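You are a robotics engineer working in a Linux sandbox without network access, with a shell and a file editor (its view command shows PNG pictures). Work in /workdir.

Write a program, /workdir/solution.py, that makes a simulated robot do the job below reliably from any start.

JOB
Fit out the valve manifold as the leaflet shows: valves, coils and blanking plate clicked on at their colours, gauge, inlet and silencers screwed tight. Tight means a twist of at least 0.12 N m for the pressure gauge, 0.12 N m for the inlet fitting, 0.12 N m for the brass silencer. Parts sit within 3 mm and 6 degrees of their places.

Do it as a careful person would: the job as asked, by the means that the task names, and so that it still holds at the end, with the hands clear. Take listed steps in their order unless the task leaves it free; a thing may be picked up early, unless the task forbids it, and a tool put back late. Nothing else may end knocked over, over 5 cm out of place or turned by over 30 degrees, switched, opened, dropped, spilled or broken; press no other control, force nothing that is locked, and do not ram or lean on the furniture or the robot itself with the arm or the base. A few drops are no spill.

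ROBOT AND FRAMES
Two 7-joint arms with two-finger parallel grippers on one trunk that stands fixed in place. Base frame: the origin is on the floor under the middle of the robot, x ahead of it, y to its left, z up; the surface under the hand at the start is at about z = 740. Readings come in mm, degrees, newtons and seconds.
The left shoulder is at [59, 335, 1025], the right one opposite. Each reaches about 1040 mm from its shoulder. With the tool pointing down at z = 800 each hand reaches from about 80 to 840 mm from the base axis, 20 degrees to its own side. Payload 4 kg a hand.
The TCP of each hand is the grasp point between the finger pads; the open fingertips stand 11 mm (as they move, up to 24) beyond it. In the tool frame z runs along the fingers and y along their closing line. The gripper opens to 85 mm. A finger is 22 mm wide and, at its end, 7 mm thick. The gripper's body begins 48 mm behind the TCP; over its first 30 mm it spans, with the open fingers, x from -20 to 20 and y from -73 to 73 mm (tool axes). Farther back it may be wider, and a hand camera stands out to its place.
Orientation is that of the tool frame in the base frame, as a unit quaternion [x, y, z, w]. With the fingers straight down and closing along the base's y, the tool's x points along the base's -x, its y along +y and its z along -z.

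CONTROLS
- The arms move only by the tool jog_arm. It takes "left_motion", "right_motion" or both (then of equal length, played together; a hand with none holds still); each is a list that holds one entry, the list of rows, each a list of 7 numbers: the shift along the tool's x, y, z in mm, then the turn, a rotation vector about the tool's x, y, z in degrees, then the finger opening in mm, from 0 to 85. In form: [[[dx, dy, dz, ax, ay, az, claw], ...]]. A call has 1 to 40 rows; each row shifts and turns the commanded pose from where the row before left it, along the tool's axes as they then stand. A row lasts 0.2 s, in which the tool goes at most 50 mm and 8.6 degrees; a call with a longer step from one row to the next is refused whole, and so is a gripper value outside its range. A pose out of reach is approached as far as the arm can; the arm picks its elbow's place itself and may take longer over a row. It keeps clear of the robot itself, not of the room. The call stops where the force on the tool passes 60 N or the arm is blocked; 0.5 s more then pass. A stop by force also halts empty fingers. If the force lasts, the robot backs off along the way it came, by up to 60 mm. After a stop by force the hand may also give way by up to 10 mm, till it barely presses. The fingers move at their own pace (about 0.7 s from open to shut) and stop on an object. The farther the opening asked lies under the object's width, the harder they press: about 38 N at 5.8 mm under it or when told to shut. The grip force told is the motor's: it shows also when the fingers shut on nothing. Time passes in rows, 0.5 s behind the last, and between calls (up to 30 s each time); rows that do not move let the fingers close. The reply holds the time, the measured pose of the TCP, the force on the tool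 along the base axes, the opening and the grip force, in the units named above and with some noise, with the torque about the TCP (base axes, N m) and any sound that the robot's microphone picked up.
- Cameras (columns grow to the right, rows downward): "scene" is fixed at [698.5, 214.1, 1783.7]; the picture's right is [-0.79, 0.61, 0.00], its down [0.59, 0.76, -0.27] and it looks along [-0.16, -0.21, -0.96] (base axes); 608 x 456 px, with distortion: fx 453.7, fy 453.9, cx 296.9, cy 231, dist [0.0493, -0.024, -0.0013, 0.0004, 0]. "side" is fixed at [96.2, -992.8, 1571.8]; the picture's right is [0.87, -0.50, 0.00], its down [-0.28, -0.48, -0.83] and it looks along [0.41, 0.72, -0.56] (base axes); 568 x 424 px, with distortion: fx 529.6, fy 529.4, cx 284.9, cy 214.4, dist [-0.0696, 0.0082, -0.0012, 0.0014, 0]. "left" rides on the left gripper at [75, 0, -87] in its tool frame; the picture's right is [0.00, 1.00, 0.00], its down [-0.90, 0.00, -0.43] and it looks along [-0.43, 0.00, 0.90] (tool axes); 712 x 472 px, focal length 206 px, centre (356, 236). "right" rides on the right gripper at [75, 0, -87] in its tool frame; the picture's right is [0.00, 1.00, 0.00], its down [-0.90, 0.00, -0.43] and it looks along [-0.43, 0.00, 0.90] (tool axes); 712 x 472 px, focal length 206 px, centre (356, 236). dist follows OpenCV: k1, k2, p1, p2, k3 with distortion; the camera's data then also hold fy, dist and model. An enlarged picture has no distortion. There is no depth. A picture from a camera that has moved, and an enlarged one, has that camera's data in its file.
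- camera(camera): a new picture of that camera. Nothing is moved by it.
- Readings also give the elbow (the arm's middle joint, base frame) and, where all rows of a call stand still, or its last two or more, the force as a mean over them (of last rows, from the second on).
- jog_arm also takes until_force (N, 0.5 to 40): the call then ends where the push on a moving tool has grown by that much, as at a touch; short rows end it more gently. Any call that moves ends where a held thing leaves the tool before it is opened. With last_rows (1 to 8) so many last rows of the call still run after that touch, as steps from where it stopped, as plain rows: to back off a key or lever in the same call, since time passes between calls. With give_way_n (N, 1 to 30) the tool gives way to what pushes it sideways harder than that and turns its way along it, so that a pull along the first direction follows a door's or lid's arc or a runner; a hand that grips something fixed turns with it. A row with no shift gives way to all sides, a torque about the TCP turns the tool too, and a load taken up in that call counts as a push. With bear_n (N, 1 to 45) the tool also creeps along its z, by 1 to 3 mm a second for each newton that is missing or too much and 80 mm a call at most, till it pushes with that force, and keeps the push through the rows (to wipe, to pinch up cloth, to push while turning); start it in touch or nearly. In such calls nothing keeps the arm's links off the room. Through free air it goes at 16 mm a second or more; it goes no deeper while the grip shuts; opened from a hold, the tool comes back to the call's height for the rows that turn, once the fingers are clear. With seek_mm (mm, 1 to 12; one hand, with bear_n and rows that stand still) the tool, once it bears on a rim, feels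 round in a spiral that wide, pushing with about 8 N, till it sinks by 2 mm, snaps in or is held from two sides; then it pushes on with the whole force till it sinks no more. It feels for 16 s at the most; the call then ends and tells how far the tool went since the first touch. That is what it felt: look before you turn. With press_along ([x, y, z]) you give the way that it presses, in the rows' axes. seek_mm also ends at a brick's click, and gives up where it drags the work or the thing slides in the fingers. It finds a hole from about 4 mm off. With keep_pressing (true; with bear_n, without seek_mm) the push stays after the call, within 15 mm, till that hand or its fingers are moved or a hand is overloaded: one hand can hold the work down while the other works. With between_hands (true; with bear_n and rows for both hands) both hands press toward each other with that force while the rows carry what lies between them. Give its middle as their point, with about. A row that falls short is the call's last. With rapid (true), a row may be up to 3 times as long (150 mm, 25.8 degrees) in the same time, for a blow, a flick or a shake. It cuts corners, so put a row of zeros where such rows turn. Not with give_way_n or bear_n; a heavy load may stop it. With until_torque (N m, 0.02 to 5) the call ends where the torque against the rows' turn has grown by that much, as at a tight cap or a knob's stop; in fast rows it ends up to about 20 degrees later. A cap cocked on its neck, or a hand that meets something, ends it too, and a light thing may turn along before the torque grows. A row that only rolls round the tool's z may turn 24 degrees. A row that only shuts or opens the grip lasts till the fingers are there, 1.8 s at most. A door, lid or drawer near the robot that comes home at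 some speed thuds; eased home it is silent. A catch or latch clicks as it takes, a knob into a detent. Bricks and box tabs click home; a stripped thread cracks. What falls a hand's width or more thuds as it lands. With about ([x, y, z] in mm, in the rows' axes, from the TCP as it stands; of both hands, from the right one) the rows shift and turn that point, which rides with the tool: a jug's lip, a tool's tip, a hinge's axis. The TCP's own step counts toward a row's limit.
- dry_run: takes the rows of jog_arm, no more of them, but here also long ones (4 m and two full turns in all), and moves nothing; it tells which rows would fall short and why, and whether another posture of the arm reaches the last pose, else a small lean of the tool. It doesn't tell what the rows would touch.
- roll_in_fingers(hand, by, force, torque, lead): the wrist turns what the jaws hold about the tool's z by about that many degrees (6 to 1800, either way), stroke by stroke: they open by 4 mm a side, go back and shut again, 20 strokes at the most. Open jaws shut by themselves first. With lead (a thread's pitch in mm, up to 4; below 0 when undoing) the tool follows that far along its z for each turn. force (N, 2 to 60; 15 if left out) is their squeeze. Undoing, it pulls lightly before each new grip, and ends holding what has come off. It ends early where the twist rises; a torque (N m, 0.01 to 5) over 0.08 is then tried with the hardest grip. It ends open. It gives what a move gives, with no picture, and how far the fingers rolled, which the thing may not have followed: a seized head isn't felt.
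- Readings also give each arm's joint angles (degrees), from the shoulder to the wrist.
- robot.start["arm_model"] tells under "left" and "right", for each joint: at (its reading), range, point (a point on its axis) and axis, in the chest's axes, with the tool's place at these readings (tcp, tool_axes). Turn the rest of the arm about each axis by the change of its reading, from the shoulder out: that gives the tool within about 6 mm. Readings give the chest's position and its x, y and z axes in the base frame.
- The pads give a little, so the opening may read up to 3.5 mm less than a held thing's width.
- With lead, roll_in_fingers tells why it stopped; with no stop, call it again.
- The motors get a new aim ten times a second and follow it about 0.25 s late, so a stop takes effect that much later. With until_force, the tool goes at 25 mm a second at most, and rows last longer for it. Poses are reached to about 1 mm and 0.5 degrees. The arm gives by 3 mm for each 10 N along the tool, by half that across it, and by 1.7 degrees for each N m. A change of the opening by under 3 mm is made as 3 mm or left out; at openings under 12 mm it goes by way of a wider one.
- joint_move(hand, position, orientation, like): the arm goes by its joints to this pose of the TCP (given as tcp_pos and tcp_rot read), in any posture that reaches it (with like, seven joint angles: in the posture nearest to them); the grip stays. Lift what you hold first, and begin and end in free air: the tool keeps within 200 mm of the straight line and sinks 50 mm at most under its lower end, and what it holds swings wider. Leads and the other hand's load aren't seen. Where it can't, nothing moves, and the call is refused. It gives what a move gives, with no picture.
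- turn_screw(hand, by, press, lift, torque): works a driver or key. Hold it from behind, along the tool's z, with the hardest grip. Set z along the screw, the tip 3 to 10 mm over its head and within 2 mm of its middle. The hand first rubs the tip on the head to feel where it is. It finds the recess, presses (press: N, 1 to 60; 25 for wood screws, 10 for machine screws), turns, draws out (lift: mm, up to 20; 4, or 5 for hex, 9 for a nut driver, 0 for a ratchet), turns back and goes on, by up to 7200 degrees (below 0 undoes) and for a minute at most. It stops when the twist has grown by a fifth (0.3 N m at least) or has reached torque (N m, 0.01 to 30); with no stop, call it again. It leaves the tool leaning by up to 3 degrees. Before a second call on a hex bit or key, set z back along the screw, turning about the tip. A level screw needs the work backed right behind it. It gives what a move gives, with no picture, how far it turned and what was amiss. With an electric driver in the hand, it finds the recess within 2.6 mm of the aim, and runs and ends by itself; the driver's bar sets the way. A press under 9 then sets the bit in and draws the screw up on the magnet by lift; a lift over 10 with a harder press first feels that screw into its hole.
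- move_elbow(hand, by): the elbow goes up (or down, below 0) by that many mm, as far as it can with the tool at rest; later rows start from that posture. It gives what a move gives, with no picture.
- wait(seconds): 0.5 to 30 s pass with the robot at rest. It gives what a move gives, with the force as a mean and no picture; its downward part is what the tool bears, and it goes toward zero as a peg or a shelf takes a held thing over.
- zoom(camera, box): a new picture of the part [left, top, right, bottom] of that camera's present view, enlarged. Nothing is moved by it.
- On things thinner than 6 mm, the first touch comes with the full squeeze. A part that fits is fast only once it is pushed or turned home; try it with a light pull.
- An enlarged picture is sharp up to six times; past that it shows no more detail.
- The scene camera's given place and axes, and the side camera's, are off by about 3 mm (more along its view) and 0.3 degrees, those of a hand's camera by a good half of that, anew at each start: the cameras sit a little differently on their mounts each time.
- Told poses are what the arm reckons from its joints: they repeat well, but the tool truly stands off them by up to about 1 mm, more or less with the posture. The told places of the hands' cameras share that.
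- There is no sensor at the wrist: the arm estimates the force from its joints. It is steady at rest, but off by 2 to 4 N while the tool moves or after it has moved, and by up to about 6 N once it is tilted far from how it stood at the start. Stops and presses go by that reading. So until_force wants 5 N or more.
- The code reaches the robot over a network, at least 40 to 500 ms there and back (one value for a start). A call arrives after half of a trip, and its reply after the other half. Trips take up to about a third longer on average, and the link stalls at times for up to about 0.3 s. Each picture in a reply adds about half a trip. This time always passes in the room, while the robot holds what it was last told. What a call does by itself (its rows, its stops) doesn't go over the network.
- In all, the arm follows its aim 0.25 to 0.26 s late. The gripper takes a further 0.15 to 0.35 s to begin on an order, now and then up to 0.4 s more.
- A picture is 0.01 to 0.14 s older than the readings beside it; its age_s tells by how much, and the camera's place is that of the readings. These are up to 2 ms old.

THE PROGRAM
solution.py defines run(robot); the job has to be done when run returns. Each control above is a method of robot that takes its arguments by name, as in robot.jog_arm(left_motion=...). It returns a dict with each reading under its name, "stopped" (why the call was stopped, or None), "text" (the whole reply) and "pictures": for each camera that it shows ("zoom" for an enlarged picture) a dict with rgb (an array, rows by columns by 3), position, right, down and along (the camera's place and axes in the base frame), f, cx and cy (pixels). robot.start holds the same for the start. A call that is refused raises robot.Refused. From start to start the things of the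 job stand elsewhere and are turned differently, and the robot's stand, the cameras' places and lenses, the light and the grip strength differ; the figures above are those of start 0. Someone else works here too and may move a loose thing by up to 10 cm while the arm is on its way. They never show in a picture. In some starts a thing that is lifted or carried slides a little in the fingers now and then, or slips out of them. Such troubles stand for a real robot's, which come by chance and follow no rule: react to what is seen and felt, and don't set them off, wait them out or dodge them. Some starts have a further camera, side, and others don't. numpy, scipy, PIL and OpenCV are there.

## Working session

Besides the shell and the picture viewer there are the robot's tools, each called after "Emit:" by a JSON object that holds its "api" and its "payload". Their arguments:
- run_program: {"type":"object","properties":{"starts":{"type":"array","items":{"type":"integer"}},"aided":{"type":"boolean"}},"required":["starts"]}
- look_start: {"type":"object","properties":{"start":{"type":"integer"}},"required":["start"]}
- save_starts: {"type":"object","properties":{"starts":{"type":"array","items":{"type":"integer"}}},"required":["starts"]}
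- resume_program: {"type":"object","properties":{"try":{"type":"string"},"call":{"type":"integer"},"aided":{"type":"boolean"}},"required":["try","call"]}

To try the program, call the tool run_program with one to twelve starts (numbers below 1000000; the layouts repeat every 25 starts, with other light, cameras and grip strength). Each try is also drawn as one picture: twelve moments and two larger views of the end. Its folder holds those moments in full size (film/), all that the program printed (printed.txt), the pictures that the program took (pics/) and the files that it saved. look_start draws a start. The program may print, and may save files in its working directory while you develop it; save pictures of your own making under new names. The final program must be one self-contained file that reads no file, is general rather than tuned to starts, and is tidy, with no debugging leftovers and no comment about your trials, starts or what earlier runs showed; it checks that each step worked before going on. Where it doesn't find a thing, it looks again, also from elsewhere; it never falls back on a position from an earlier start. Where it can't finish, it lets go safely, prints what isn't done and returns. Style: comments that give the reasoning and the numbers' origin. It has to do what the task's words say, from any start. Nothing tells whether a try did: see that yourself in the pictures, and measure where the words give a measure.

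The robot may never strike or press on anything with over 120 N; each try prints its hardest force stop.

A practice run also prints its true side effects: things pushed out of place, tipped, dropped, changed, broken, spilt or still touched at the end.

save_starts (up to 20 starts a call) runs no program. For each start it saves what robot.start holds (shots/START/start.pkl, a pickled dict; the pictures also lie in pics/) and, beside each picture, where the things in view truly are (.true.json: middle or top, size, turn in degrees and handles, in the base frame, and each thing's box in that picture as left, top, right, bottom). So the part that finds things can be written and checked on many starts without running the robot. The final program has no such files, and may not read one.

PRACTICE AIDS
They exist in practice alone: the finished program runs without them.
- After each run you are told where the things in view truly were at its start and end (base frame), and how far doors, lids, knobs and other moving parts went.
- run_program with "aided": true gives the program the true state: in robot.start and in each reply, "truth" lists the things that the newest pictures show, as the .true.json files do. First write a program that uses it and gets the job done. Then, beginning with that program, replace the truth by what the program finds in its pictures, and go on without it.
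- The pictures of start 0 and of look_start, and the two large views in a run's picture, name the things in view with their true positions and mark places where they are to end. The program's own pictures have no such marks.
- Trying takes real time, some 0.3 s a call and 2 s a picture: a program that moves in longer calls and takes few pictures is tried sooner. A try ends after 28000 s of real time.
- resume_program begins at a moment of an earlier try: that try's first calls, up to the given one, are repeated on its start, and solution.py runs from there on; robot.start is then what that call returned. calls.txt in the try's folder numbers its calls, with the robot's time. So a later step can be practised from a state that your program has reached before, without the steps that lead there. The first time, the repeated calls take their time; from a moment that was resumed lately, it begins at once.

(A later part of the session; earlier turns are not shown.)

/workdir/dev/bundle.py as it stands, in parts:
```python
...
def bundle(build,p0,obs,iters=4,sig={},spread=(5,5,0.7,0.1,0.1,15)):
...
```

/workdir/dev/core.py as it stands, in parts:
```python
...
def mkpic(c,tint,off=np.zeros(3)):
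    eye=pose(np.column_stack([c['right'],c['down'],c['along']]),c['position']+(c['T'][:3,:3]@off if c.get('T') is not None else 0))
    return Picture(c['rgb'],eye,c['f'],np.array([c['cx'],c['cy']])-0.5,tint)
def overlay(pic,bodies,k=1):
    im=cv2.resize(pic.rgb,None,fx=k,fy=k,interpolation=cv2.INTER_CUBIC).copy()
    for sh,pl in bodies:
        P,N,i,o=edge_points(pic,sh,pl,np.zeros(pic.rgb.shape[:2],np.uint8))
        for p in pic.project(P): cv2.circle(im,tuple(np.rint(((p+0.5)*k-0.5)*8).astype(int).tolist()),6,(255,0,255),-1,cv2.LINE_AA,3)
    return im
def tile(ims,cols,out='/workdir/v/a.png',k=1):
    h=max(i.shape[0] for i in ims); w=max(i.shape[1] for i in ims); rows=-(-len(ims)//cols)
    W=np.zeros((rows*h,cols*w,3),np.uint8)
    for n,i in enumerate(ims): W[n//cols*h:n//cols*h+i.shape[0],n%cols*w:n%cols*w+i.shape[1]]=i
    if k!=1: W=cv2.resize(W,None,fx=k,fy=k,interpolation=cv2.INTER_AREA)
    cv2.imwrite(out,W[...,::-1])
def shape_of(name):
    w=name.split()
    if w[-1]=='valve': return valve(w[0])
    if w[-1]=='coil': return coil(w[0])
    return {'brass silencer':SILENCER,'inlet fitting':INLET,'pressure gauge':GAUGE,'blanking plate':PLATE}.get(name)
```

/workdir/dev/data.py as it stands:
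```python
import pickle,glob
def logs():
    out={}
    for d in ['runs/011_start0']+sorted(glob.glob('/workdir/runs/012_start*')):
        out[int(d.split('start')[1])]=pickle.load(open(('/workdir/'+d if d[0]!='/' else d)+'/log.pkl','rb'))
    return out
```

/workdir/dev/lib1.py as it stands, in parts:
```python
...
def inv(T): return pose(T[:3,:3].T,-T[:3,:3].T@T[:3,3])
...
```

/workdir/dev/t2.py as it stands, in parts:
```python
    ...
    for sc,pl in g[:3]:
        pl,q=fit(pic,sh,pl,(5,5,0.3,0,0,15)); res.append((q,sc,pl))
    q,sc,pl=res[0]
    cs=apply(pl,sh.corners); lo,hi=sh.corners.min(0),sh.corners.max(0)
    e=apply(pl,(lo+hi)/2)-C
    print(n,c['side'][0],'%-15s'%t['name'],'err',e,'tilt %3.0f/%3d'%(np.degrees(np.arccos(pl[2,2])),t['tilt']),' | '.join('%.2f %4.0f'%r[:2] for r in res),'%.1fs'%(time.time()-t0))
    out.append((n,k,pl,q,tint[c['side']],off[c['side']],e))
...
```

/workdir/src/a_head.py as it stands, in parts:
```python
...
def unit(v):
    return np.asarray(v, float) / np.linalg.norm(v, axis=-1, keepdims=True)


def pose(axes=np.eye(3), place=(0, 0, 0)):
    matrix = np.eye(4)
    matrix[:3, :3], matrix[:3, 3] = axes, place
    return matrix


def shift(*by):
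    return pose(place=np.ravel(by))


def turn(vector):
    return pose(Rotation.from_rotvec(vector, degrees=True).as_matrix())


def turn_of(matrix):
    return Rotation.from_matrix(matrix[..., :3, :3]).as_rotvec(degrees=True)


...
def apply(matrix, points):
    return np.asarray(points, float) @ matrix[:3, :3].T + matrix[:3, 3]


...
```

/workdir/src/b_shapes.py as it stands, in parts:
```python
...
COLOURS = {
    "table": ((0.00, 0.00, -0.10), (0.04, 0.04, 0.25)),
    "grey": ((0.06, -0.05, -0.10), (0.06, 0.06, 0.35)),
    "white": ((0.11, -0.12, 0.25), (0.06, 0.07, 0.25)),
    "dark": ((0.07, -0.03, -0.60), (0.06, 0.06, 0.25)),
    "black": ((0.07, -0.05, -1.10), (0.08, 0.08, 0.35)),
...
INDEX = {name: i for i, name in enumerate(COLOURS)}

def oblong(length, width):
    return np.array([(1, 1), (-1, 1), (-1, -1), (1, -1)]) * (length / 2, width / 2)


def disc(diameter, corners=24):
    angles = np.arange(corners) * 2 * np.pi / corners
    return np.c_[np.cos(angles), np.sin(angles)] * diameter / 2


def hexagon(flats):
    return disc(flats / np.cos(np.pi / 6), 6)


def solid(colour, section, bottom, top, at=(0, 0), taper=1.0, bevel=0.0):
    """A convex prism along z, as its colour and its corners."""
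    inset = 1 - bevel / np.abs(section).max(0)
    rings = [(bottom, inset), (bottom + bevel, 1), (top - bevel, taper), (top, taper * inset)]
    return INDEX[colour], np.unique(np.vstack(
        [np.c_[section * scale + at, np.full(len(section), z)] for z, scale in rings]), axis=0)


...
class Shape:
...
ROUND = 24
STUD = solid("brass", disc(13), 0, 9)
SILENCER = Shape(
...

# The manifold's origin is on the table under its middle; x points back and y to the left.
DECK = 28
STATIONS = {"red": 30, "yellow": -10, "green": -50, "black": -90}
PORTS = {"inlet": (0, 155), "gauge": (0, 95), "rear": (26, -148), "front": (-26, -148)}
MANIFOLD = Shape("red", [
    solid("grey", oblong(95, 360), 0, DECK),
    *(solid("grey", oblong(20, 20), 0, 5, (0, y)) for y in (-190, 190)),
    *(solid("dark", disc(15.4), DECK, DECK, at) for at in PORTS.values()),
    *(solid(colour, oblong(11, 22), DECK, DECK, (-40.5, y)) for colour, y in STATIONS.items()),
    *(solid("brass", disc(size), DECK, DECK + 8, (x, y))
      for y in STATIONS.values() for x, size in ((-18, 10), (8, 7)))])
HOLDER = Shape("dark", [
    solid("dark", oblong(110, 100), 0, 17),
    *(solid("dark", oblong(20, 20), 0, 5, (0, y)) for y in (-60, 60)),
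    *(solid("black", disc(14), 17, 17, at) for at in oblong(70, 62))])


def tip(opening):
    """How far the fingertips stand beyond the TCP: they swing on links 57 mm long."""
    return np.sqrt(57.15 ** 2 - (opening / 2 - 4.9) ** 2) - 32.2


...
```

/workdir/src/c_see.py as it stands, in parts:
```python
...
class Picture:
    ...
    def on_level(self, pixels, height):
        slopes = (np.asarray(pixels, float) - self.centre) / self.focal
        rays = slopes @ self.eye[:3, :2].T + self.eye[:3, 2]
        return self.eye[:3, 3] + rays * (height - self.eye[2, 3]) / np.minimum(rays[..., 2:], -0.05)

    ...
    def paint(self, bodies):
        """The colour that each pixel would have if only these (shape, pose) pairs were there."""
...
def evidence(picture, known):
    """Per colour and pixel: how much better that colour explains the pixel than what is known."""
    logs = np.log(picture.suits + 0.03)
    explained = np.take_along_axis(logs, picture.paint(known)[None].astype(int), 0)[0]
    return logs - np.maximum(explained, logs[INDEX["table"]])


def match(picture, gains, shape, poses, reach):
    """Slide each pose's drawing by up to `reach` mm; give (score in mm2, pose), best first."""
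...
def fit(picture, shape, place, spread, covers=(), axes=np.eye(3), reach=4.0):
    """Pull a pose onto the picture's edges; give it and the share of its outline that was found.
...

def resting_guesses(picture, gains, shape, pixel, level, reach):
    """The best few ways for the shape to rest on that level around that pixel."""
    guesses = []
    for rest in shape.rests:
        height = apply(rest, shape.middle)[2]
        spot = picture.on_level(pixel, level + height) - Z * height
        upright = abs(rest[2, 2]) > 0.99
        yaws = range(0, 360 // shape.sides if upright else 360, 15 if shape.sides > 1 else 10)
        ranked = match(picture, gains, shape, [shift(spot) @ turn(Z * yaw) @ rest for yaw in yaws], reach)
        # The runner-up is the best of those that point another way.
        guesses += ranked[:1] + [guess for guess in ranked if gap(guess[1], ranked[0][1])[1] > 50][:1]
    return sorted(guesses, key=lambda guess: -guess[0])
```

View /workdir/v/a.png

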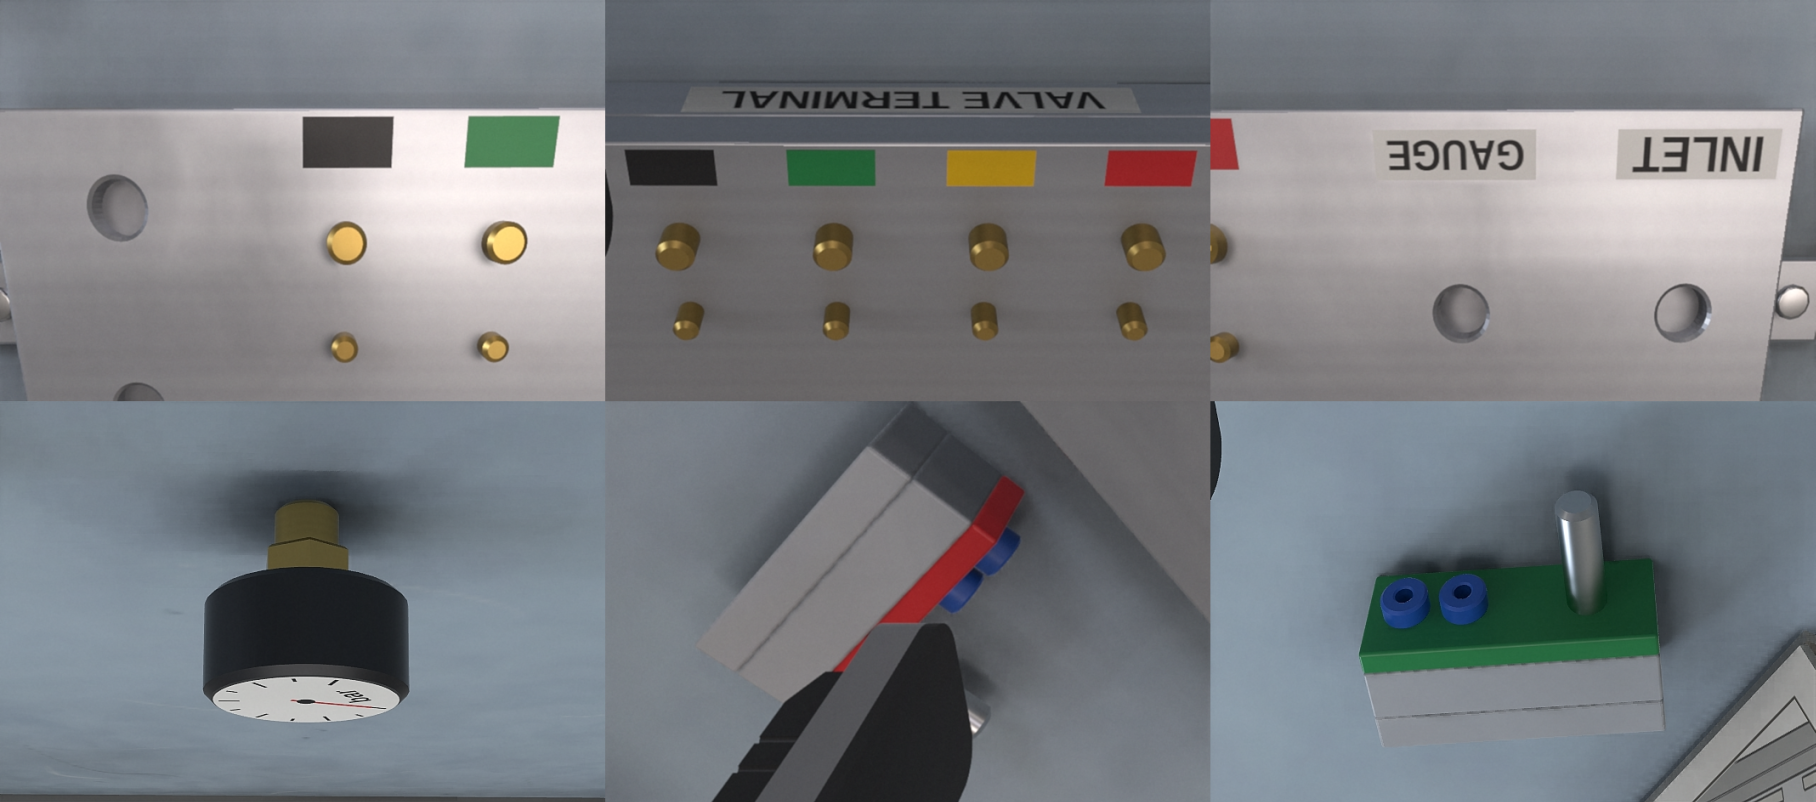

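```bash
cd /workdir && python - <<'E'
s=open('src/b_shapes.py').read()
s=s.replace('''def oblong(length, width):
    return np.array([(1, 1), (-1, 1), (-1, -1), (1, -1)]) * (length / 2, width / 2)
''','''def oblong(length, width, bevel=0.0):
    corners = [(length / 2 - bevel, width / 2), (length / 2, width / 2 - bevel)]
    return np.vstack([np.multiply(corners, signs) for signs in product((1, -1), repeat=2)])
''')
a=s.index('STUD = solid'); b=s.index("# The manifold's origin")
s=s[:a]+'''STUD = solid("brass", disc(12.7), 0, 9, bevel=1.2)
FOOTPRINT = oblong(64, 22, bevel=0.6)
SILENCER = Shape(
    "brown", [STUD, solid("brass", hexagon(21), 9, 21, bevel=0.7),
              solid("brown", disc(18.8), 21, 43, taper=0.8, bevel=0.7)],
    downs=[unit((0, -1, 0.14)), -Z, Z], sides=6)
INLET = Shape(
    "blue", [STUD, solid("grey", hexagon(22), 9, 25, bevel=0.7),
             solid("blue", disc(18), 25, 33, bevel=0.7)],
    downs=[-Y, -Z, Z], sides=6)
GAUGE = Shape(
    "black", [STUD, solid("brass", disc(18), 9, 19), solid("black", disc(40), 19, 39, bevel=1.3),
              solid("white", disc(36.5), 39, 39)],
    downs=[-Z, Z, -Y], sides=ROUND)
PLATE = Shape(
    "black", [solid("black", FOOTPRINT, 0, 16, bevel=0.6),
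              solid("white", oblong(10.5, 16.5), 16, 16, (-24, 0))],
    downs=[-Z, Y, -Y, Z])


def valve(colour):
    return Shape(
        colour, [solid("grey", FOOTPRINT, 0, 24, bevel=0.5), solid(colour, FOOTPRINT, 24, 30, bevel=0.5),
                 *(solid("blue", disc(10.2), 30, 35, (x, 0), bevel=0.5) for x in (-23, -10)),
                 solid("grey", disc(9), 30, 58, (17, 0), bevel=1.3)],
        downs=[-Z, Y, -Y, X, -X])


def coil(colour):
    return Shape(
        colour, [solid("black", disc(24), 0, 14, bevel=0.5), solid(colour, disc(24), 14, 26, bevel=0.5)],
        downs=[-Z, Z, -Y], sides=ROUND)


'''+s[b:]
s=s.replace("for at in oblong(70, 62))])","for at in product((35, -35), (31, -31)))])")
open('src/b_shapes.py','w').write(s)
E
cat > dev/b2.py <<'E'
import sys; sys.path.insert(0,'/workdir/dev')
from bundle import *
L=logs(); F=pickle.load(open('/workdir/v/fits.pkl','rb'))
cal={(n,L[n][k]['side']):(tint,off) for n,k,pl,q,tint,off,e in F}
l=pickle.load(open('/workdir/runs/004_start0/log.pkl','rb'))
def side(c): return 'right'
obs=[]
for k in l:
    if k.startswith('man') and not k.endswith('full'):
        obs.append([mkpic(l[k],*cal[0,'right']),shift(617,-70,740),0])
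def man(c,w,ln,b,pd,pw,pl_,px,d1,d2,x1,x2,ph,pb,yi,yg,ys,xs,y0,pitch,tw,tl,th):
    ST={k:y0-i*pitch for i,k in enumerate(STATIONS)}
    return Shape('red',[solid('grey',oblong(w,ln),0,DECK,bevel=b),*(solid('grey',oblong(tw,tl),0,th,(0,s*(ln+tl)/2)) for s in(1,-1)),
      *(solid('dark',disc(pd),DECK,DECK,at) for at in((0,yi),(0,yg),(xs,ys),(-xs,ys))),
      *(solid(c,oblong(pw,pl_),DECK,DECK,(px,y)) for c,y in ST.items()),
      *(solid('brass',disc(d),DECK,DECK+ph,(x,y),bevel=pb) for y in ST.values() for x,d in((x1,d1),(x2,d2)))])
sh=bundle(man,dict(w=95,ln=360,b=0.7,pd=15.4,pw=11,pl_=22,px=-40.5,d1=10,d2=7,x1=-18,x2=8,ph=8,pb=1.2,yi=155,yg=95,ys=-148,xs=26,y0=30,pitch=40,tw=20,tl=20,th=5),obs,spread=(3,3,2,0.1,0.1,1),sig=dict(pitch=0.02,y0=0.02))
ims=[]
for pic,pl,_ in obs:
    pl,q=fit(pic,sh,pl,(3,3,2,0.01,0.01,1)); print(pl[:3,3],turn_of(pl)[2].round(2),round(q,2)); ims.append(overlay(pic,[(sh,pl)]))
obs=[[mkpic(l[k],*cal[0,'left']),shift(596,230,740),0] for k in('holder','holder_obl')]
sh=bundle(lambda c,a,b,h,tw,tl,th,d,x,y:Shape('dark',[solid('dark',oblong(a,b),0,h),*(solid('dark',oblong(tw,tl),0,th,(0,s*(b+tl)/2)) for s in(1,-1)),*(solid('black',disc(d),h,h,at) for at in product((x,-x),(y,-y)))]),dict(a=110,b=100,h=17,tw=20,tl=20,th=5,d=14,x=35,y=31),obs,spread=(3,3,.3,0.1,0.1,1))
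pl,q=fit(obs[1][0],sh,obs[1][1],(3,3,.3,0,0,1)); print(pl[:3,3]); ims.append(overlay(obs[1][0],[(sh,pl)]))
tile(ims,3,k=0.85)
E
python dev/b2.py
```

```text
q 0.89 res 0.064 w=95.53(0.13) ln=360.92(0.43) b=1.77(0.16) pd=15.51(0.08) pw=10.87(0.05) pl_=21.85(0.07) px=-40.57(0.06) d1=9.97(0.07) d2=6.97(0.08) x1=-18.03(0.06) x2=7.96(0.07) ph=6.49(0.20) pb=-0.05(0.13) yi=155.32(0.20) yg=95.09(0.16) ys=-147.97(0.16) xs=26.00(0.09) y0=30.00(0.02) pitch=40.00(0.02) tw=22.12(0.34) tl=20.59(0.88) th=5.20(1.16)
[617.45 -69.44 740.85] 0.08 0.82
[617.4  -69.43 740.61] 0.09 0.92
[617.36 -69.56 740.61] 0.07 0.92
[617.59 -69.97 739.88] 0.03 0.89
[617.35 -69.44 740.48] 0.06 0.88
q 0.73 res 0.062 a=110.64(0.37) b=100.89(0.17) h=15.60(0.24) tw=23.61(0.14) tl=21.98(0.11) th=3.72(0.26) d=14.21(0.12) x=35.21(0.09) y=31.15(0.10)
[597.14 229.77 740.12]
```

View /workdir/v/a.png

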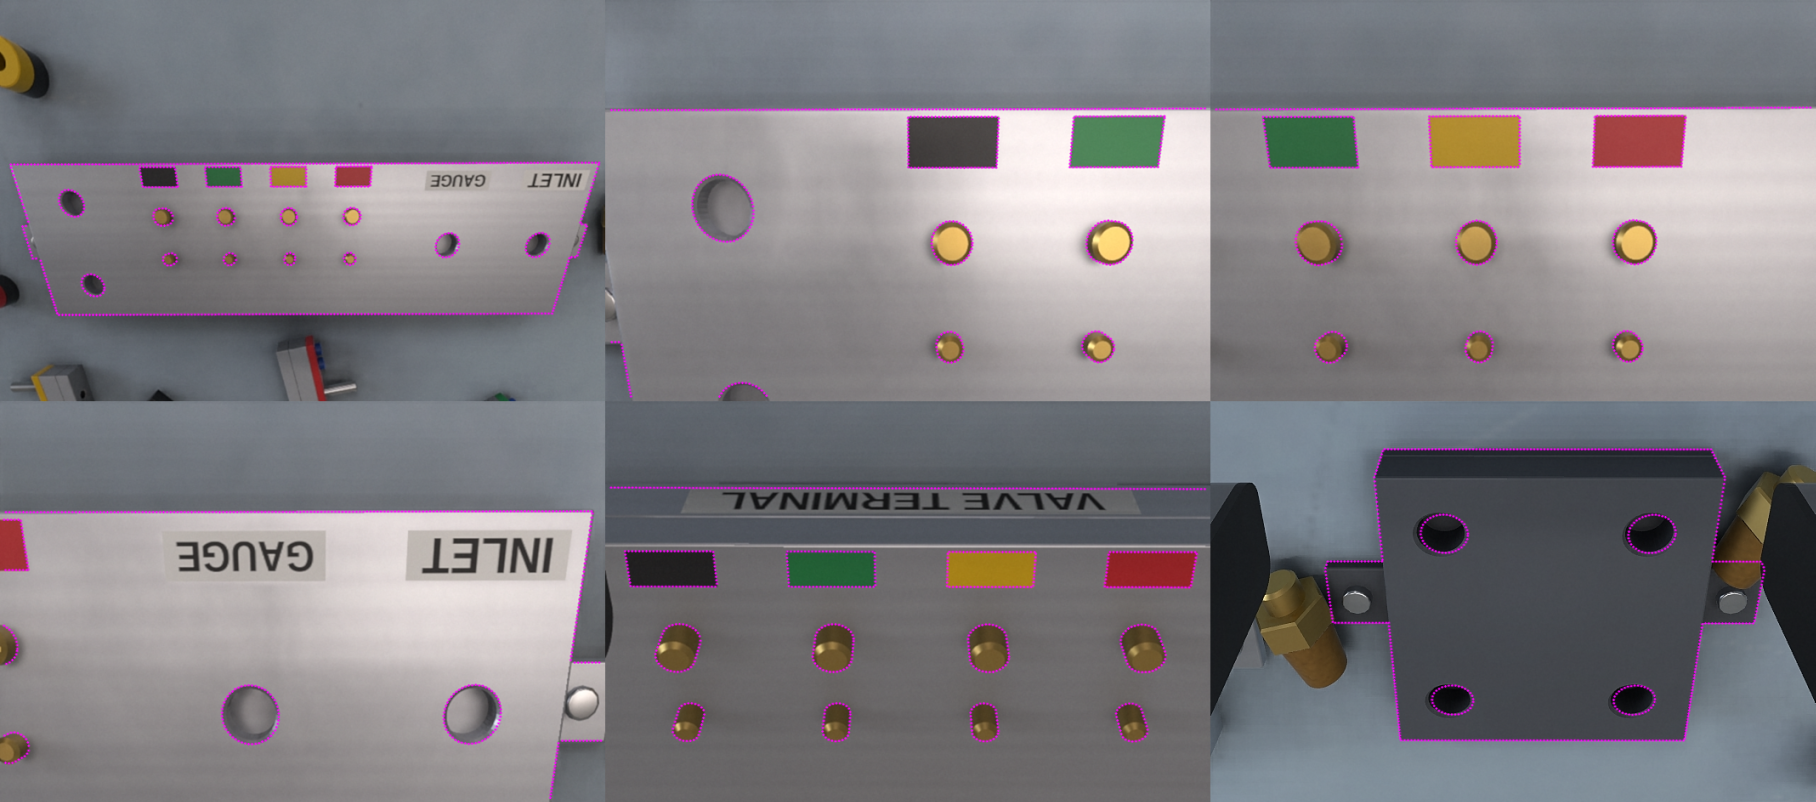

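```bash
cd /workdir && python - <<'E'
s=open('src/b_shapes.py').read()
a=s.index('MANIFOLD = Shape'); b=s.index('def tip(')
s=s[:a]+'''MANIFOLD = Shape("red", [
    solid("grey", oblong(95, 360), 0, DECK, bevel=1.2),
    *(solid("grey", oblong(24, 22), 0, 4, (0, y)) for y in (-191, 191)),
    *(solid("grey", disc(8), 4, 7, (0, y)) for y in (-191, 191)),
    *(solid("dark", disc(15.4), DECK, DECK, at) for at in PORTS.values()),
    *(solid(colour, oblong(11, 22), DECK, DECK, (-40.5, y)) for colour, y in STATIONS.items()),
    *(solid("brass", disc(size), DECK - 1.2, DECK + 7.8, (x, y), bevel=1.2)
      for y in STATIONS.values() for x, size in ((-18, 10), (8, 7)))])
HOLDER = Shape("dark", [
    solid("dark", oblong(110, 100), 0, 16.5),
    *(solid("dark", oblong(24, 22), 0, 4, (0, y)) for y in (-61, 61)),
    *(solid("grey", disc(8), 4, 7, (0, y)) for y in (-61, 61)),
    *(solid("black", disc(15), 16.5, 16.5, at) for at in product((35, -35), (31, -31)))])


'''+s[b:]
open('src/b_shapes.py','w').write(s)
E
cat > dev/t3.py <<'E'
import sys; sys.path.insert(0,'/workdir/dev')
from core import *
from data import logs
import pickle,collections
L=logs(); F=pickle.load(open('/workdir/v/fits.pkl','rb'))
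cal={(n,L[n][k]['side']):(tint,off) for n,k,pl,q,tint,off,e in F}
S=collections.defaultdict(list); names=list(COLOURS); rng=np.random.default_rng(0)
def add(pic,sh,pl,tag,er=5):
    lab=pic.paint([(sh,pl)])
    for c in np.unique(lab):
        if c==0: continue
        m=cv2.erode(np.uint8(lab==c),np.ones((er,er),np.uint8))>0
        if m.sum()>5: S[names[c],tag].append(rng.choice(pic.features[m],200))
    if tag in('coil','silencer'):
        m=(cv2.dilate(np.uint8(lab>0),np.ones((91,91),np.uint8))>0)&(cv2.dilate(np.uint8(lab>0),np.ones((9,9),np.uint8))==0); S['table','near'].append(rng.choice(pic.features[m],200))
for n,k,pl,q,tint,off,e in F:
    if abs(e).max()>4: continue
    pic=mkpic(L[n][k],tint,off); name=k.split('_')[1]; sh=shape_of(name); add(pic,sh,fit(pic,sh,pl,(2,2,.5,0,0,3))[0],name.split()[-1])
MAN={0:(617,-70),1:(567,30),2:(617,-70),3:(617,30),4:(617,-20),5:(617,30),7:(617,-70),8:(567,30),9:(617,-70)}
for n in L:
  for side in('left','right'):
    pic=mkpic(L[n]['survey_'+side],*cal[n,side])
    pl,q=fit(pic,MANIFOLD,shift(*MAN[n],740),(5,5,5,0,0,2),reach=8); print(n,side,pl[:3,3],round(turn_of(pl)[2],2),round(q,2),end=' ')
    if q>0.4: add(pic,MANIFOLD,pl,'man',3)
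    if side=='left':
        pl,q=fit(pic,HOLDER,shift(*MAN[n],740)@shift(-20,300,0),(5,5,.1,0,0,2),reach=8); print('holder',pl[:3,3]-(*MAN[n],740),round(q,2),end=' ')
        if q>0.3: add(pic,HOLDER,pl,'holder',3)
        S['table','survey'].append(rng.choice(pic.features[:150].reshape(-1,3),200))
  print()
for k in sorted(S):
    P=np.percentile(np.vstack(S[k]),[5,50,95],axis=0); print('%-20s'%' '.join(k),' | '.join(str(P[:,i]) for i in range(3)))
E
python dev/t3.py
```

```text
0 left [614.91 -69.66 741.45] -0.16 0.75 holder [-20.94 299.09  -0.03] 0.86 0 right [615.6  -70.29 741.01] 0.05 0.63 
1 left [568.56  27.49 739.49] -0.01 0.36 holder [-19.27 301.99   0.01] 0.21 1 right [568.    20.18 739.29] -0.14 0.49 
2 left [623.15 -75.64 724.36] 0.06 0.37 holder [-20.36 296.18  -0.01] 0.25 2 right [622.53 -62.61 724.59] 0.03 0.37 
3 left [622.94  22.13 723.99] 0.07 0.37 holder [-21.16 296.65   0.01] 0.2 3 right [615.65  17.57 744.94] -0.18 0.5 
4 left [621.15 -25.77 723.43] -0.08 0.39 holder [-21.67 297.16  -0.01] 0.2 4 right [621.81 -20.4  725.32] -0.11 0.42 
5 left [616.98  23.96 741.59] -0.19 0.42 holder [-18.91 298.99  -0.01] 0.2 5 right [617.51  18.26 741.5 ] -0.01 0.45 
7 left [623.85 -79.43 723.37] 0.12 0.36 holder [-20.59 301.19  -0.02] 0.23 7 right [623.1  -61.14 725.9 ] -0.05 0.37 
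8 left [568.31  28.52 738.26] -0.06 0.37 holder [-19.28 296.98  -0.01] 0.19 8 right [566.43  23.09 738.52] 0.15 0.52 
9 left [616.91 -75.76 744.65] 0.03 0.5 holder [-18.27 298.85  -0.02] 0.21 9 right [615.87 -81.46 745.41] -0.12 0.42 
black coil           [-0.02 -0.    0.02] | [-0.01  0.01  0.03] | [-1.17 -0.88 -0.69]
black gauge          [-0.01  0.01  0.06] | [-0.03  0.01  0.03] | [-1.45 -1.17 -0.7 ]
black holder         [0.04 0.07 0.08] | [-0.05 -0.03  0.02] | [-1.26 -0.99 -0.88]
black man            [-0.6  -0.37  0.09] | [-0.46 -0.34 -0.01] | [-0.95 -0.24  0.04]
black plate          [-0.    0.06  0.09] | [-0.06 -0.04  0.02] | [-1.19 -0.95 -0.81]
blue fitting         [-0.41 -0.33 -0.21] | [0.42 0.5  0.54] | [-0.43 -0.18 -0.05]
blue valve           [-0.49 -0.29 -0.16] | [0.39 0.47 0.56] | [-0.58 -0.28 -0.06]
brass fitting        [0.12 0.21 0.24] | [-0.55 -0.51 -0.37] | [-0.41 -0.14  0.22]
brass man            [0.05 0.19 0.23] | [-0.51 -0.37 -0.02] | [-0.56 -0.04  0.21]
brass silencer       [0.12 0.2  0.24] | [-0.56 -0.49 -0.31] | [-0.52 -0.25  0.27]
brown silencer       [0.26 0.31 0.33] | [-0.56 -0.53 -0.42] | [-0.53 -0.38 -0.22]
dark holder          [0.04 0.05 0.06] | [-0.02 -0.01  0.  ] | [-0.73 -0.53 -0.48]
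dark man             [0.01 0.06 0.08] | [-0.05 -0.03 -0.  ] | [-0.61 -0.03  0.27]
green coil           [-0.78 -0.67 -0.4 ] | [-0.51 -0.46 -0.27] | [-1.04 -0.37 -0.23]
green man            [-0.6   0.24  0.26] | [-1.13 -0.81 -0.25] | [-0.29  0.21  0.28]
green valve          [-0.75 -0.67 -0.51] | [-0.51 -0.45 -0.32] | [-0.68 -0.37 -0.21]
grey fitting         [-0.02  0.04  0.07] | [-0.08 -0.03  0.02] | [-0.49 -0.28 -0.07]
grey holder          [0.08 0.08 0.09] | [-0.06 -0.06 -0.05] | [-0.21  0.08  0.42]
grey man             [0.01 0.06 0.08] | [-0.05 -0.03 -0.  ] | [-0.28 -0.03  0.21]
grey valve           [0.   0.05 0.07] | [-0.06 -0.03  0.01] | [-0.62 -0.12  0.09]
red coil             [0.74 1.11 1.31] | [-0.02  0.01  0.05] | [-0.51  0.01  0.16]
red man              [0.05 0.07 1.03] | [-0.07 -0.03 -0.  ] | [-0.06  0.1   0.26]
red valve            [0.81 1.08 1.16] | [-0.03 -0.01  0.07] | [-0.26  0.09  0.22]
table near           [-0.02 -0.01  0.01] | [-0.01  0.01  0.02] | [-0.48 -0.16  0.01]
table survey         [-0.01 -0.    0.01] | [-0.    0.01  0.02] | [-0.04  0.    0.04]
white gauge          [0.07 0.08 0.08] | [-0.08 -0.07 -0.06] | [0.01 0.3  0.35]
white plate          [0.07 0.08 0.09] | [-0.09 -0.08 -0.07] | [0.1  0.21 0.3 ]
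yellow coil          [0.19 0.26 0.29] | [-1.33 -1.17 -0.53] | [-0.99  0.11  0.23]
yellow man           [0.22 0.88 1.07] | [-1.09 -0.02 -0.  ] | [0.01 0.12 0.25]
yellow valve         [0.23 0.26 0.27] | [-1.3  -1.17 -0.85] | [-0.07  0.2   0.3 ]
```

```bash
cd /workdir && python - <<'E'
s=open('src/b_shapes.py').read()
a=s.index('    "table": ('); b=s.index('}\nINDEX')
s=s[:a]+'''    "table": ((0.00, 0.00, -0.10), (0.02, 0.02, 0.22)),
    "grey": ((0.05, -0.03, -0.12), (0.03, 0.03, 0.28)),
    "white": ((0.08, -0.08, 0.18), (0.03, 0.03, 0.20)),
    "dark": ((0.05, -0.01, -0.55), (0.03, 0.03, 0.17)),
    "black": ((0.03, -0.01, -1.05), (0.05, 0.05, 0.22)),
    "red": ((1.03, 0.00, 0.00), (0.20, 0.05, 0.30)),
    "yellow": ((0.26, -1.12, 0.10), (0.04, 0.22, 0.30)),
    "green": ((-0.63, -0.43, -0.36), (0.15, 0.10, 0.25)),
    "blue": ((-0.32, 0.48, -0.25), (0.11, 0.09, 0.22)),
    "brass": ((0.20, -0.48, -0.15), (0.045, 0.10, 0.30)),
    "brown": ((0.31, -0.52, -0.38), (0.035, 0.07, 0.17)),
'''+s[b:]
s=s.replace('''                 solid("grey", disc(9), 30, 58, (17, 0), bevel=1.3)],''','''                 solid("grey", disc(9), 30, 58, (17, 0), bevel=1.3),
                 *(solid("dark", disc(size + 2), 0, 0, (x, 0)) for x, size in PINS)],''')
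s=s.replace('''FOOTPRINT = oblong''','''PINS = ((-18, 10), (8, 7))       # x and diameter; being unlike, they key valves and plate
FOOTPRINT = oblong''').replace("for x, size in ((-18, 10), (8, 7)))])","for x, size in PINS)])")
open('src/b_shapes.py','w').write(s)
s=open('src/c_see.py').read()
s=s[:s.index('def resting_guesses')]+'''def agreement(picture, shape, place, covers=()):
    """How well, from 0 to 1, the pixels have the colours that the shape would give them."""
    drawing = picture.paint([(shape, place)]) * (picture.paint(covers) == 0)
    areas = [picture.suits[colour][drawing == colour] for colour in np.unique(drawing[drawing > 0])]
    # By the root of its area, so that a small label or collar counts too.
    weights = [np.sqrt(area.size) for area in areas]
    return np.average([area.mean() for area in areas], weights=weights) if areas else 0.0


def blobs(picture, gain, size, most):
    """Pixels at the middles of the strongest patches of a colour, about `size` pixels across."""
    blurred = cv2.GaussianBlur(np.maximum(gain, 0), (0, 0), size / 3)
    highest = cv2.dilate(blurred, np.ones((int(size) * 2 + 1,) * 2))
    rows, columns = np.nonzero((blurred == highest) & (blurred > 0.4))
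    return np.c_[columns, rows][np.argsort(-blurred[rows, columns])[:most]]


def resting_guesses(picture, gains, shape, pixel, level, reach):
    """The likeliest ways for the shape to rest on that level near that pixel, best first."""
    guesses = []
    for rest in shape.rests:
        height = apply(rest, shape.middle)[2]
        spot = picture.on_level(pixel, level + height) - Z * height
        upright = abs(rest[2, 2]) > 0.99
        yaws = range(0, 360 // shape.sides if upright else 360, 15 if shape.sides > 1 else 10)
        ranked = match(picture, gains, shape, [shift(spot) @ turn(Z * yaw) @ rest for yaw in yaws], reach)
        # The runner-up is the best of those that point another way.
        guesses += ranked[:1] + [guess for guess in ranked if gap(guess[1], ranked[0][1])[1] > 50][:1]
    return sorted(guesses, key=lambda guess: -guess[0])


def find_manifold(picture, table):
    """The manifold's pose and how well it fits, starting from its red and green patches."""
    gains = evidence(picture, [])
    reds, greens = (picture.on_level(blobs(picture, gains[INDEX[colour]], 8, 8), table + DECK)
                    for colour in ("red", "green"))
    found = [(0.0, None)]
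    for red, green in product(reds, greens):
        if abs(np.linalg.norm(red - green) - (STATIONS["red"] - STATIONS["green"])) < 10:
            left = unit(red - green)
            place = pose(np.c_[np.cross(left, Z), left, Z], red) @ shift(40.5, -STATIONS["red"], -DECK)
            for reach in (8, 4):
                place, quality = fit(picture, MANIFOLD, place, (5, 5, 5, 0, 0, 3), reach=reach)
            found.append((quality * agreement(picture, MANIFOLD, place), place))
    return max(found, key=lambda entry: entry[0])

'''
open('src/c_see.py','w').write(s)
E
cat > dev/t4.py <<'E'
import sys; sys.path.insert(0,'/workdir/dev')
from core import *
from data import logs
import pickle,time
L=logs(); F=pickle.load(open('/workdir/v/fits.pkl','rb'))
cal={(n,L[n][k]['side']):(tint,off) for n,k,pl,q,tint,off,e in F}
ims=[]
for n in L:
    t0=time.time(); pics=[mkpic(L[n]['survey_'+s],*cal[n,s]) for s in('left','right')]
    r=[find_manifold(p,740) for p in pics]; M=max(r,key=lambda e:e[0])[1]
    print(n,[(round(q,2),m[:3,3].round(1).tolist() if m is not None else None) for q,m in r],end=' ')
    known=[(MANIFOLD,M)]; truth=L[n]['survey_left']['all']; line=''
    for name in['holder','red valve','yellow valve','green valve','red coil','yellow coil','green coil','pressure gauge','brass silencer','brass silencer','inlet fitting','blanking plate']:
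        sh=HOLDER if name=='holder' else shape_of(name); G=[]
        for p in pics:
            g=evidence(p,known)
            seeds=[px for px in blobs(p,g[INDEX[sh.key]],sh.radius*0.4,30) if (lambda l:abs(l[1])<560 and l[0]<215)(apply(inv(M),p.on_level(px,755)))][:3]
            for px in seeds: G+=resting_guesses(p,g,sh,px,740,sh.radius*0.8)[:1]
        G.sort(key=lambda e:-e[0])
        if not G: line+=' NONE:'+name; continue
        sc,pl=G[0]; c=apply(pl,sh.middle); known.append((sh,pl))
        if name=='holder': print('holder',(c-M[:3,3]).round(0),round(turn_of(pl)[2])); continue
        d=min(np.linalg.norm(c[:2]-t['centre'][:2]) for t in truth if t['name']==name)
        other=max([s for s,q in G if np.linalg.norm(apply(q,sh.middle)-c)>30]+[0])
        line+=' %s:%.0f(%.0f/%.0f)'%(name[0]+name.split()[1][0],d,sc,other)
    print('   ',line,'%.0fs'%(time.time()-t0))
    if n in(0,9): ims+=[overlay(p,known) for p in pics]
tile(ims,2)
E
python dev/t4.py
sed -i 's/res.append((q,sc,pl))/res.append((q,agreement(pic,sh,pl),pl))/; s/^    q,sc,pl=res\[0\]/    res.sort(key=lambda r:-r[0]-r[1]); q,sc,pl=res[0]; R.append((t["name"].split()[-1],q,sc,res[1][0]+res[1][1]))/; s/^    print(n,c/    if abs(e).max()>2.5 or q+sc-res[1][0]-res[1][1]<0.1: print(n,c/; s/%.2f %4.0f/%.2f %.2f/; s/ims=\[\];/ims=[]; R=[];/; s/g\[:3\]/g[:4]/' dev/t2.py
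cat >> dev/t2.py <<'E'
for k in sorted(set(r[0] for r in R)):
    A=np.array([r[1:] for r in R if r[0]==k]); print(k,'q',np.percentile(A[:,0],[0,50]),'agree',np.percentile(A[:,1],[0,50]),'second',np.percentile(A[:,2],[50,100]))
E
python dev/t2.py; cp v/a.png v/b.png; python dev/t4.py >/dev/null
```

```text
0 [(np.float64(0.61), [614.9, -69.7, 741.4]), (np.float64(0.45), [615.5, -70.4, 741.1])] holder [-19. 298.   7.] 0
     rv:3(5350/1731) yv:1(3517/888) gv:2(4160/644) rc:1(1986/560) yc:1(1711/1073) gc:1(1900/508) pg:0(3146/1301) bs:1(2658/2576) bs:1(2576/0) if:1(1846/0) bp:4(4881/256) 29s
1 [(np.float64(0.62), [568.3, -21.0, 739.8]), (np.float64(0.61), [567.8, -20.2, 739.8])] holder [-20. 300.   8.] 0
     rv:1(5168/820) yv:1(4943/901) gv:1(4120/376) rc:0(2009/511) yc:1(1704/1116) gc:1(1846/375) pg:2(3586/2199) bs:1(2941/2095) bs:1(2095/299) if:1(943/0) bp:2(4826/0) 25s
2 [(np.float64(0.06), [791.3, -44.5, 746.4]), (np.float64(0.6), [616.2, -119.4, 741.0])] holder [-19. 301.   7.] 0
     rv:1(5139/821) yv:277(1106/729) gv:1(3537/384) rc:1(1940/606) yc:525(1112/1088) gc:2(2586/388) pg:2(4124/1281) bs:1(3097/1423) bs:1(1423/225) if:1(1068/0) bp:3(4312/807) 21s
3 [(np.float64(0.62), [616.6, -18.7, 740.6]), (np.float64(0.52), [616.2, -21.0, 742.9])] holder [-21. 298.   8.] 0
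     rv:2(4759/1664) yv:2(5134/1151) gv:1(4272/560) rc:1(3216/0) yc:0(2183/1150) gc:1(1920/510) pg:1(3113/1379) bs:1(3390/2603) bs:0(2603/0) if:2(1892/0) bp:2(4409/53) 25s
4 [(np.float64(0.64), [614.4, -69.2, 741.5]), (np.float64(0.5), [615.7, -70.8, 741.3])] holder [-20. 299.   7.] 0
     rv:3(3895/1000) yv:3(4788/1004) gv:1(4260/993) rc:2(1985/0) yc:1(1996/815) gc:1(2446/388) pg:0(2970/1183) bs:1(2755/803) bs:2(803/605) if:2(1443/0) bp:2(3865/0) 28s
5 [(np.float64(0.59), [617.4, -16.9, 739.8]), (np.float64(0.61), [617.8, -21.2, 740.4])] holder [-20. 303.   8.] 0
     rv:2(4782/646) yv:0(2772/559) gv:1(5263/239) rc:1(2010/121) yc:4(2822/1072) gc:1(1739/304) pg:232(3072/2915) bs:3(2901/2559) bs:3(2559/0) if:1(1620/0) bp:5(4463/1298) 23s
7 [(0.0, None), (np.float64(0.52), [617.1, -120.8, 741.1])] holder [-20. 300.   7.] 0
     rv:2(5245/890) yv:1(3283/576) gv:1(4396/502) rc:1(2062/209) yc:1(1586/1149) gc:1(1996/390) pg:1(2805/1601) bs:1(3061/2416) bs:1(2416/0) if:1(1281/0) bp:1(4410/1162) 21s
8 [(np.float64(0.65), [568.1, -20.0, 738.3]), (np.float64(0.57), [566.5, -17.5, 738.9])] holder [-21. 301.  10.] 0
     rv:3(4806/558) yv:2(4388/1106) gv:3(4681/864) rc:1(1984/380) yc:2(2485/1065) gc:1(2412/423) pg:1(3038/1641) bs:2(2622/533) bs:3(533/0) if:2(1263/0) bp:1(4085/25) 28s
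9 [(np.float64(0.05), [812.0, -65.5, 739.3]), (np.float64(0.53), [617.1, -121.1, 740.9])] holder [-18. 302.   7.] 0
     rv:2(3390/839) yv:3(2675/839) gv:3(4471/742) rc:1(2068/659) yc:2(1943/894) gc:1(2056/338) pg:2(3020/1359) bs:2(2861/2304) bs:2(2304/0) if:2(1362/0) bp:1(5023/1017) 20s
0 r blanking plate  err [-0.72 -0.2  -0.28] tilt   0/  0 0.86 0.94 | 0.85 0.87 | 0.85 0.87 | 0.34 0.84 0.3s
2 r blanking plate  err [ 0.09  0.26 -0.11] tilt   0/  0 0.89 0.94 | 0.88 0.87 | 0.88 0.87 | 0.75 0.85 0.3s
4 r blanking plate  err [-0.85 -1.37 -0.38] tilt   0/  0 0.89 0.93 | 0.88 0.84 | 0.88 0.84 | 0.39 0.81 0.5s
coil q [0.75 0.82] agree [0.76 0.81] second [0.67 0.9 ]
fitting q [0.52 0.61] agree [0.7  0.76] second [0.72 0.91]
gauge q [0.66 0.83] agree [0.85 0.9 ] second [0.54 0.71]
plate q [0.71 0.86] agree [0.9  0.93] second [1.64 1.74]
silencer q [0.59 0.68] agree [0.77 0.81] second [0.73 1.13]
valve q [0.61 0.71] agree [0.68 0.85] second [1.24 1.5 ]
```

View /workdir/v/a.png

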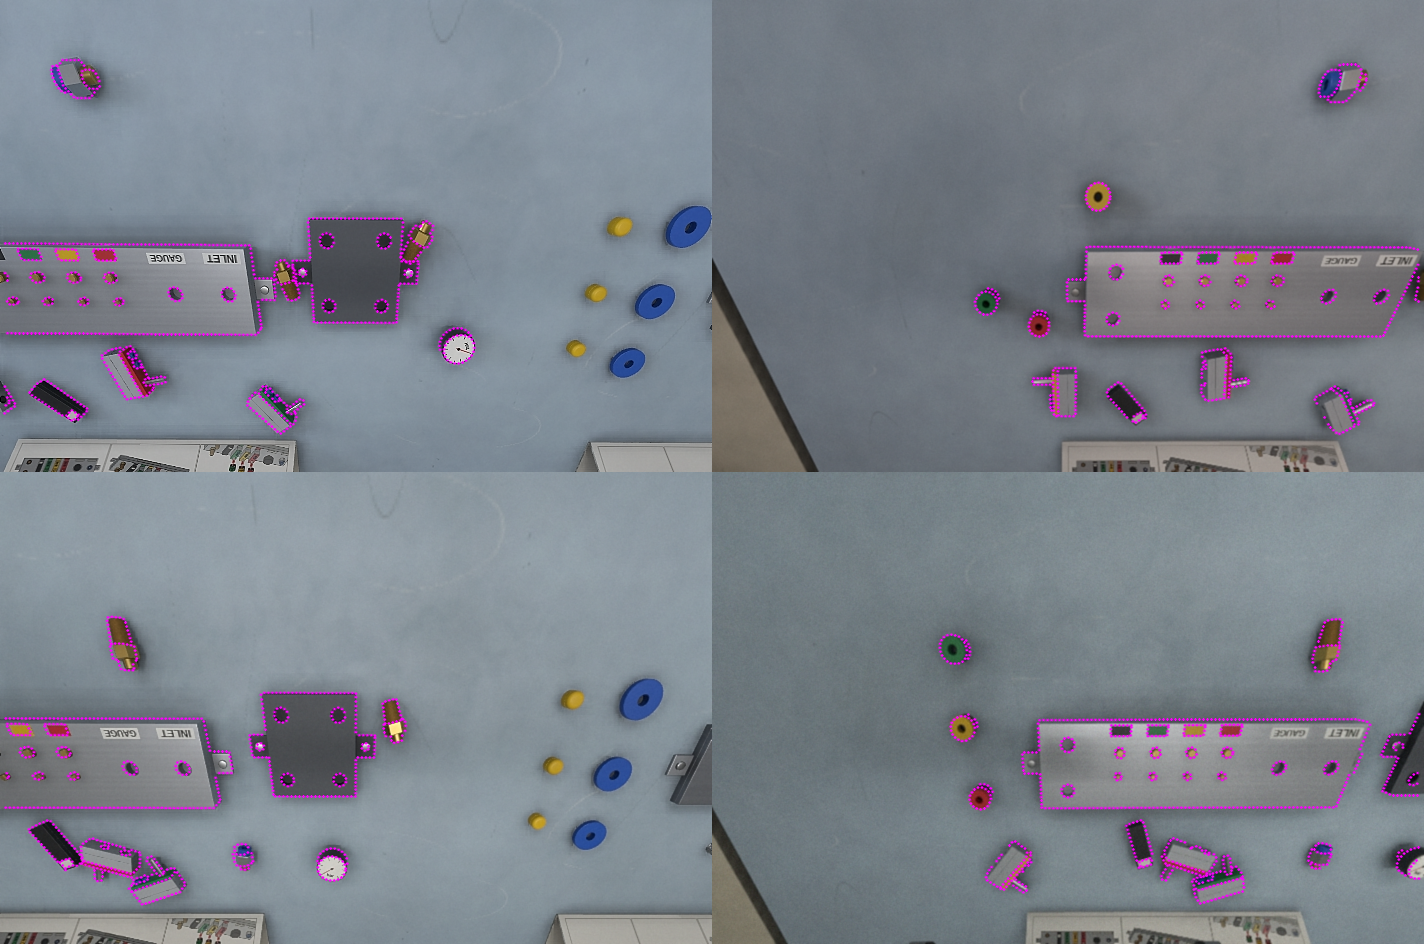

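```bash
cd /workdir && grep -h -i -m3 "fall short\|dry" runs/00*/printed.txt | cut -c1-600 | head -8; echo; grep -h -i "rolled" runs/00*/printed.txt | cut -c1-520 | head -12; echo; grep -h -i "heard" runs/0*/printed.txt | cut -c1-330 | head -5; echo; grep -h -o "\] [a-z][^{]*{" runs/0*/printed.txt | grep -v "tau\|None\|w 8" | cut -c1-200 | sort | uniq -c | head; grep -h -o "q \[[^]]*\] [a-zA-Z][^{]*" runs/0*/printed.txt | sed 's/q \[[^]]*\] //' | sort | uniq -c | sort -rn | head
```

```text
{'stopped': None, 'text': 'right hand would fall short: row 2 (row 2: joint 4 at its end (1 is at the shoulder); short by 25.0 mm and 0.0 degrees; no clear posture reaches the last pose from here; it does with the tool turned by [12.0, -9.0, 0.0] degrees about the base axes)', 'right hand would fall short': 'row 2 (row 2: joint 4 at its end (1 is at the shoulder); short by 25.0 mm and 0.0 degrees; no clear posture reaches the last pose from here; it does with the tool turned by [12.0, -9.0, 0.0] degrees about the base axes)', 'pictures': {}}

85.3 left roll | p [616.7  24.7 805.8] err [-0.4  0.2 -1.7] [  -0.54    0.36 -179.66] F [ 1.6 -0.7 -0.3] tau [0.06 0.21 0.01] w 58.5 0.1 q [   7.   73.  -68.   58. -117.  -82.  122.] None {'fingers rolled': 720.0, 'strokes': 5}
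fingers rolled: 720.0
   snap rolled [('pressure gauge', [617.0, 25.0, 780.0], -153.0, 0, [760.0, 799.0])]
127.5 left roll | p [617.6  24.9 805.7] err [ 0.5  0.4 -1.8] [  0.95   0.21 119.44] F [ 0.7  0.6 -0.6] tau [-0.07  0.    0.02] w 58.5 0.0 q [   8.   70.  -60.   57. -125.  -78.   64.] the twist at the wrist rose to the torque asked for {'fingers rolled': 352.0, 'strokes': 4}
fingers rolled: 352.0
   snap rolled2 [('pressure gauge', [617.0, 25.0, 779.0], -150.0, 0, [759.0, 798.0])]
137.6/133 left roll | p [616.6  84.9 795.4] err [-0.8 -0.6 -0.2] [-0.19 -0.47 78.67] F [ 0.2 -0.7 -0.4] tau [0.08 0.07 0.07] w 32.4 0.1 q [ 37.  56.  27.  69. -26.  61.  35.] the twist at the wrist rose to the torque asked for {'fingers rolled': 73.0, 'strokes': 3}
149.2/143 left roll | p [616.4  85.1 795.5] err [-0.2  0.2  0.1] [ 0.    0.   -0.47] F [ 0.9 -0.5  0.4] tau [0.05 0.07 0.05] w 32.4 0.1 q [ 36.  56.  27.  69. -25.  61.  34.] the twist at the wrist rose to the torque asked for {'fingers rolled': 0.0, 'strokes': 2}

286.1/74 left line | p [618.3 -39.7 822.4] err [ 3.51 -2.4  18.45] [-0.34  0.46 -0.11] F [ 0.7 -0.3 23.4] tau [0.18 0.27 0.07] w 12.1 0.1 q [ 21.  66. -41.  46.  38.  77. -50.] None {'heard': 'snap'}
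342.5/148 right line | p [633.3 -40.  832.8] err [ 3.29  0.89 13.7 ] [-0.81  0.32  0.08] F [ 3.1 -1.6 18.8] tau [0.19 0.41 0.03] w 23.8 38.4 q [ 14.  60. -34.  55.  31.  71.  47.] None {'heard': 'snap'}
345.6/154 right line | p [634.7 -39.8 859. ] err [0.1 0.  0.9] [-0.   -0.   -0.08] F [ 0.3 -1.8  0. ] tau [0.2  0.28 0.12] w 23.8 37.8 q [ 15.  59. -34.  52.  30.  76.  48.] None {'heard': 'pop'}

      1 ] degrees about the base axes)', 'right hand would fall short': 'row 2 (row 2: joint 4 at its end (1 is at the shoulder); short by 25.0 mm and 0.0 degrees; no clear posture reaches the last pose from 
    321 None 
     30 None []
      3 the twist at the wrist rose to the torque asked for 
      2 stopped in row 3 (right hand): the force on the tool changed by as much as was asked; the commanded pose now lies on the row's line, as far along as the tool got 
      1 stopped in row 8 (left hand): the force on the tool changed by as much as was asked; the commanded pose now lies on the row's line, as far along as the tool got 
      1 stopped in row 6 (right hand): the force on the tool changed by as much as was asked; the commanded pose now lies on the row's line, as far along as the tool got 
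      1 stopped in row 5 (left hand): the force on the tool changed by as much as was asked; the commanded pose now lies on the row's line, as far along as the tool got 
      1 stopped in row 3 (left hand): the force on the tool changed by as much as was asked; the commanded pose now lies on the row's line, as far along as the tool got 
      1 stopped in row 11 (left hand): the force on the tool changed by as much as was asked; the commanded pose now lies on the row's line, as far along as the tool got 
```

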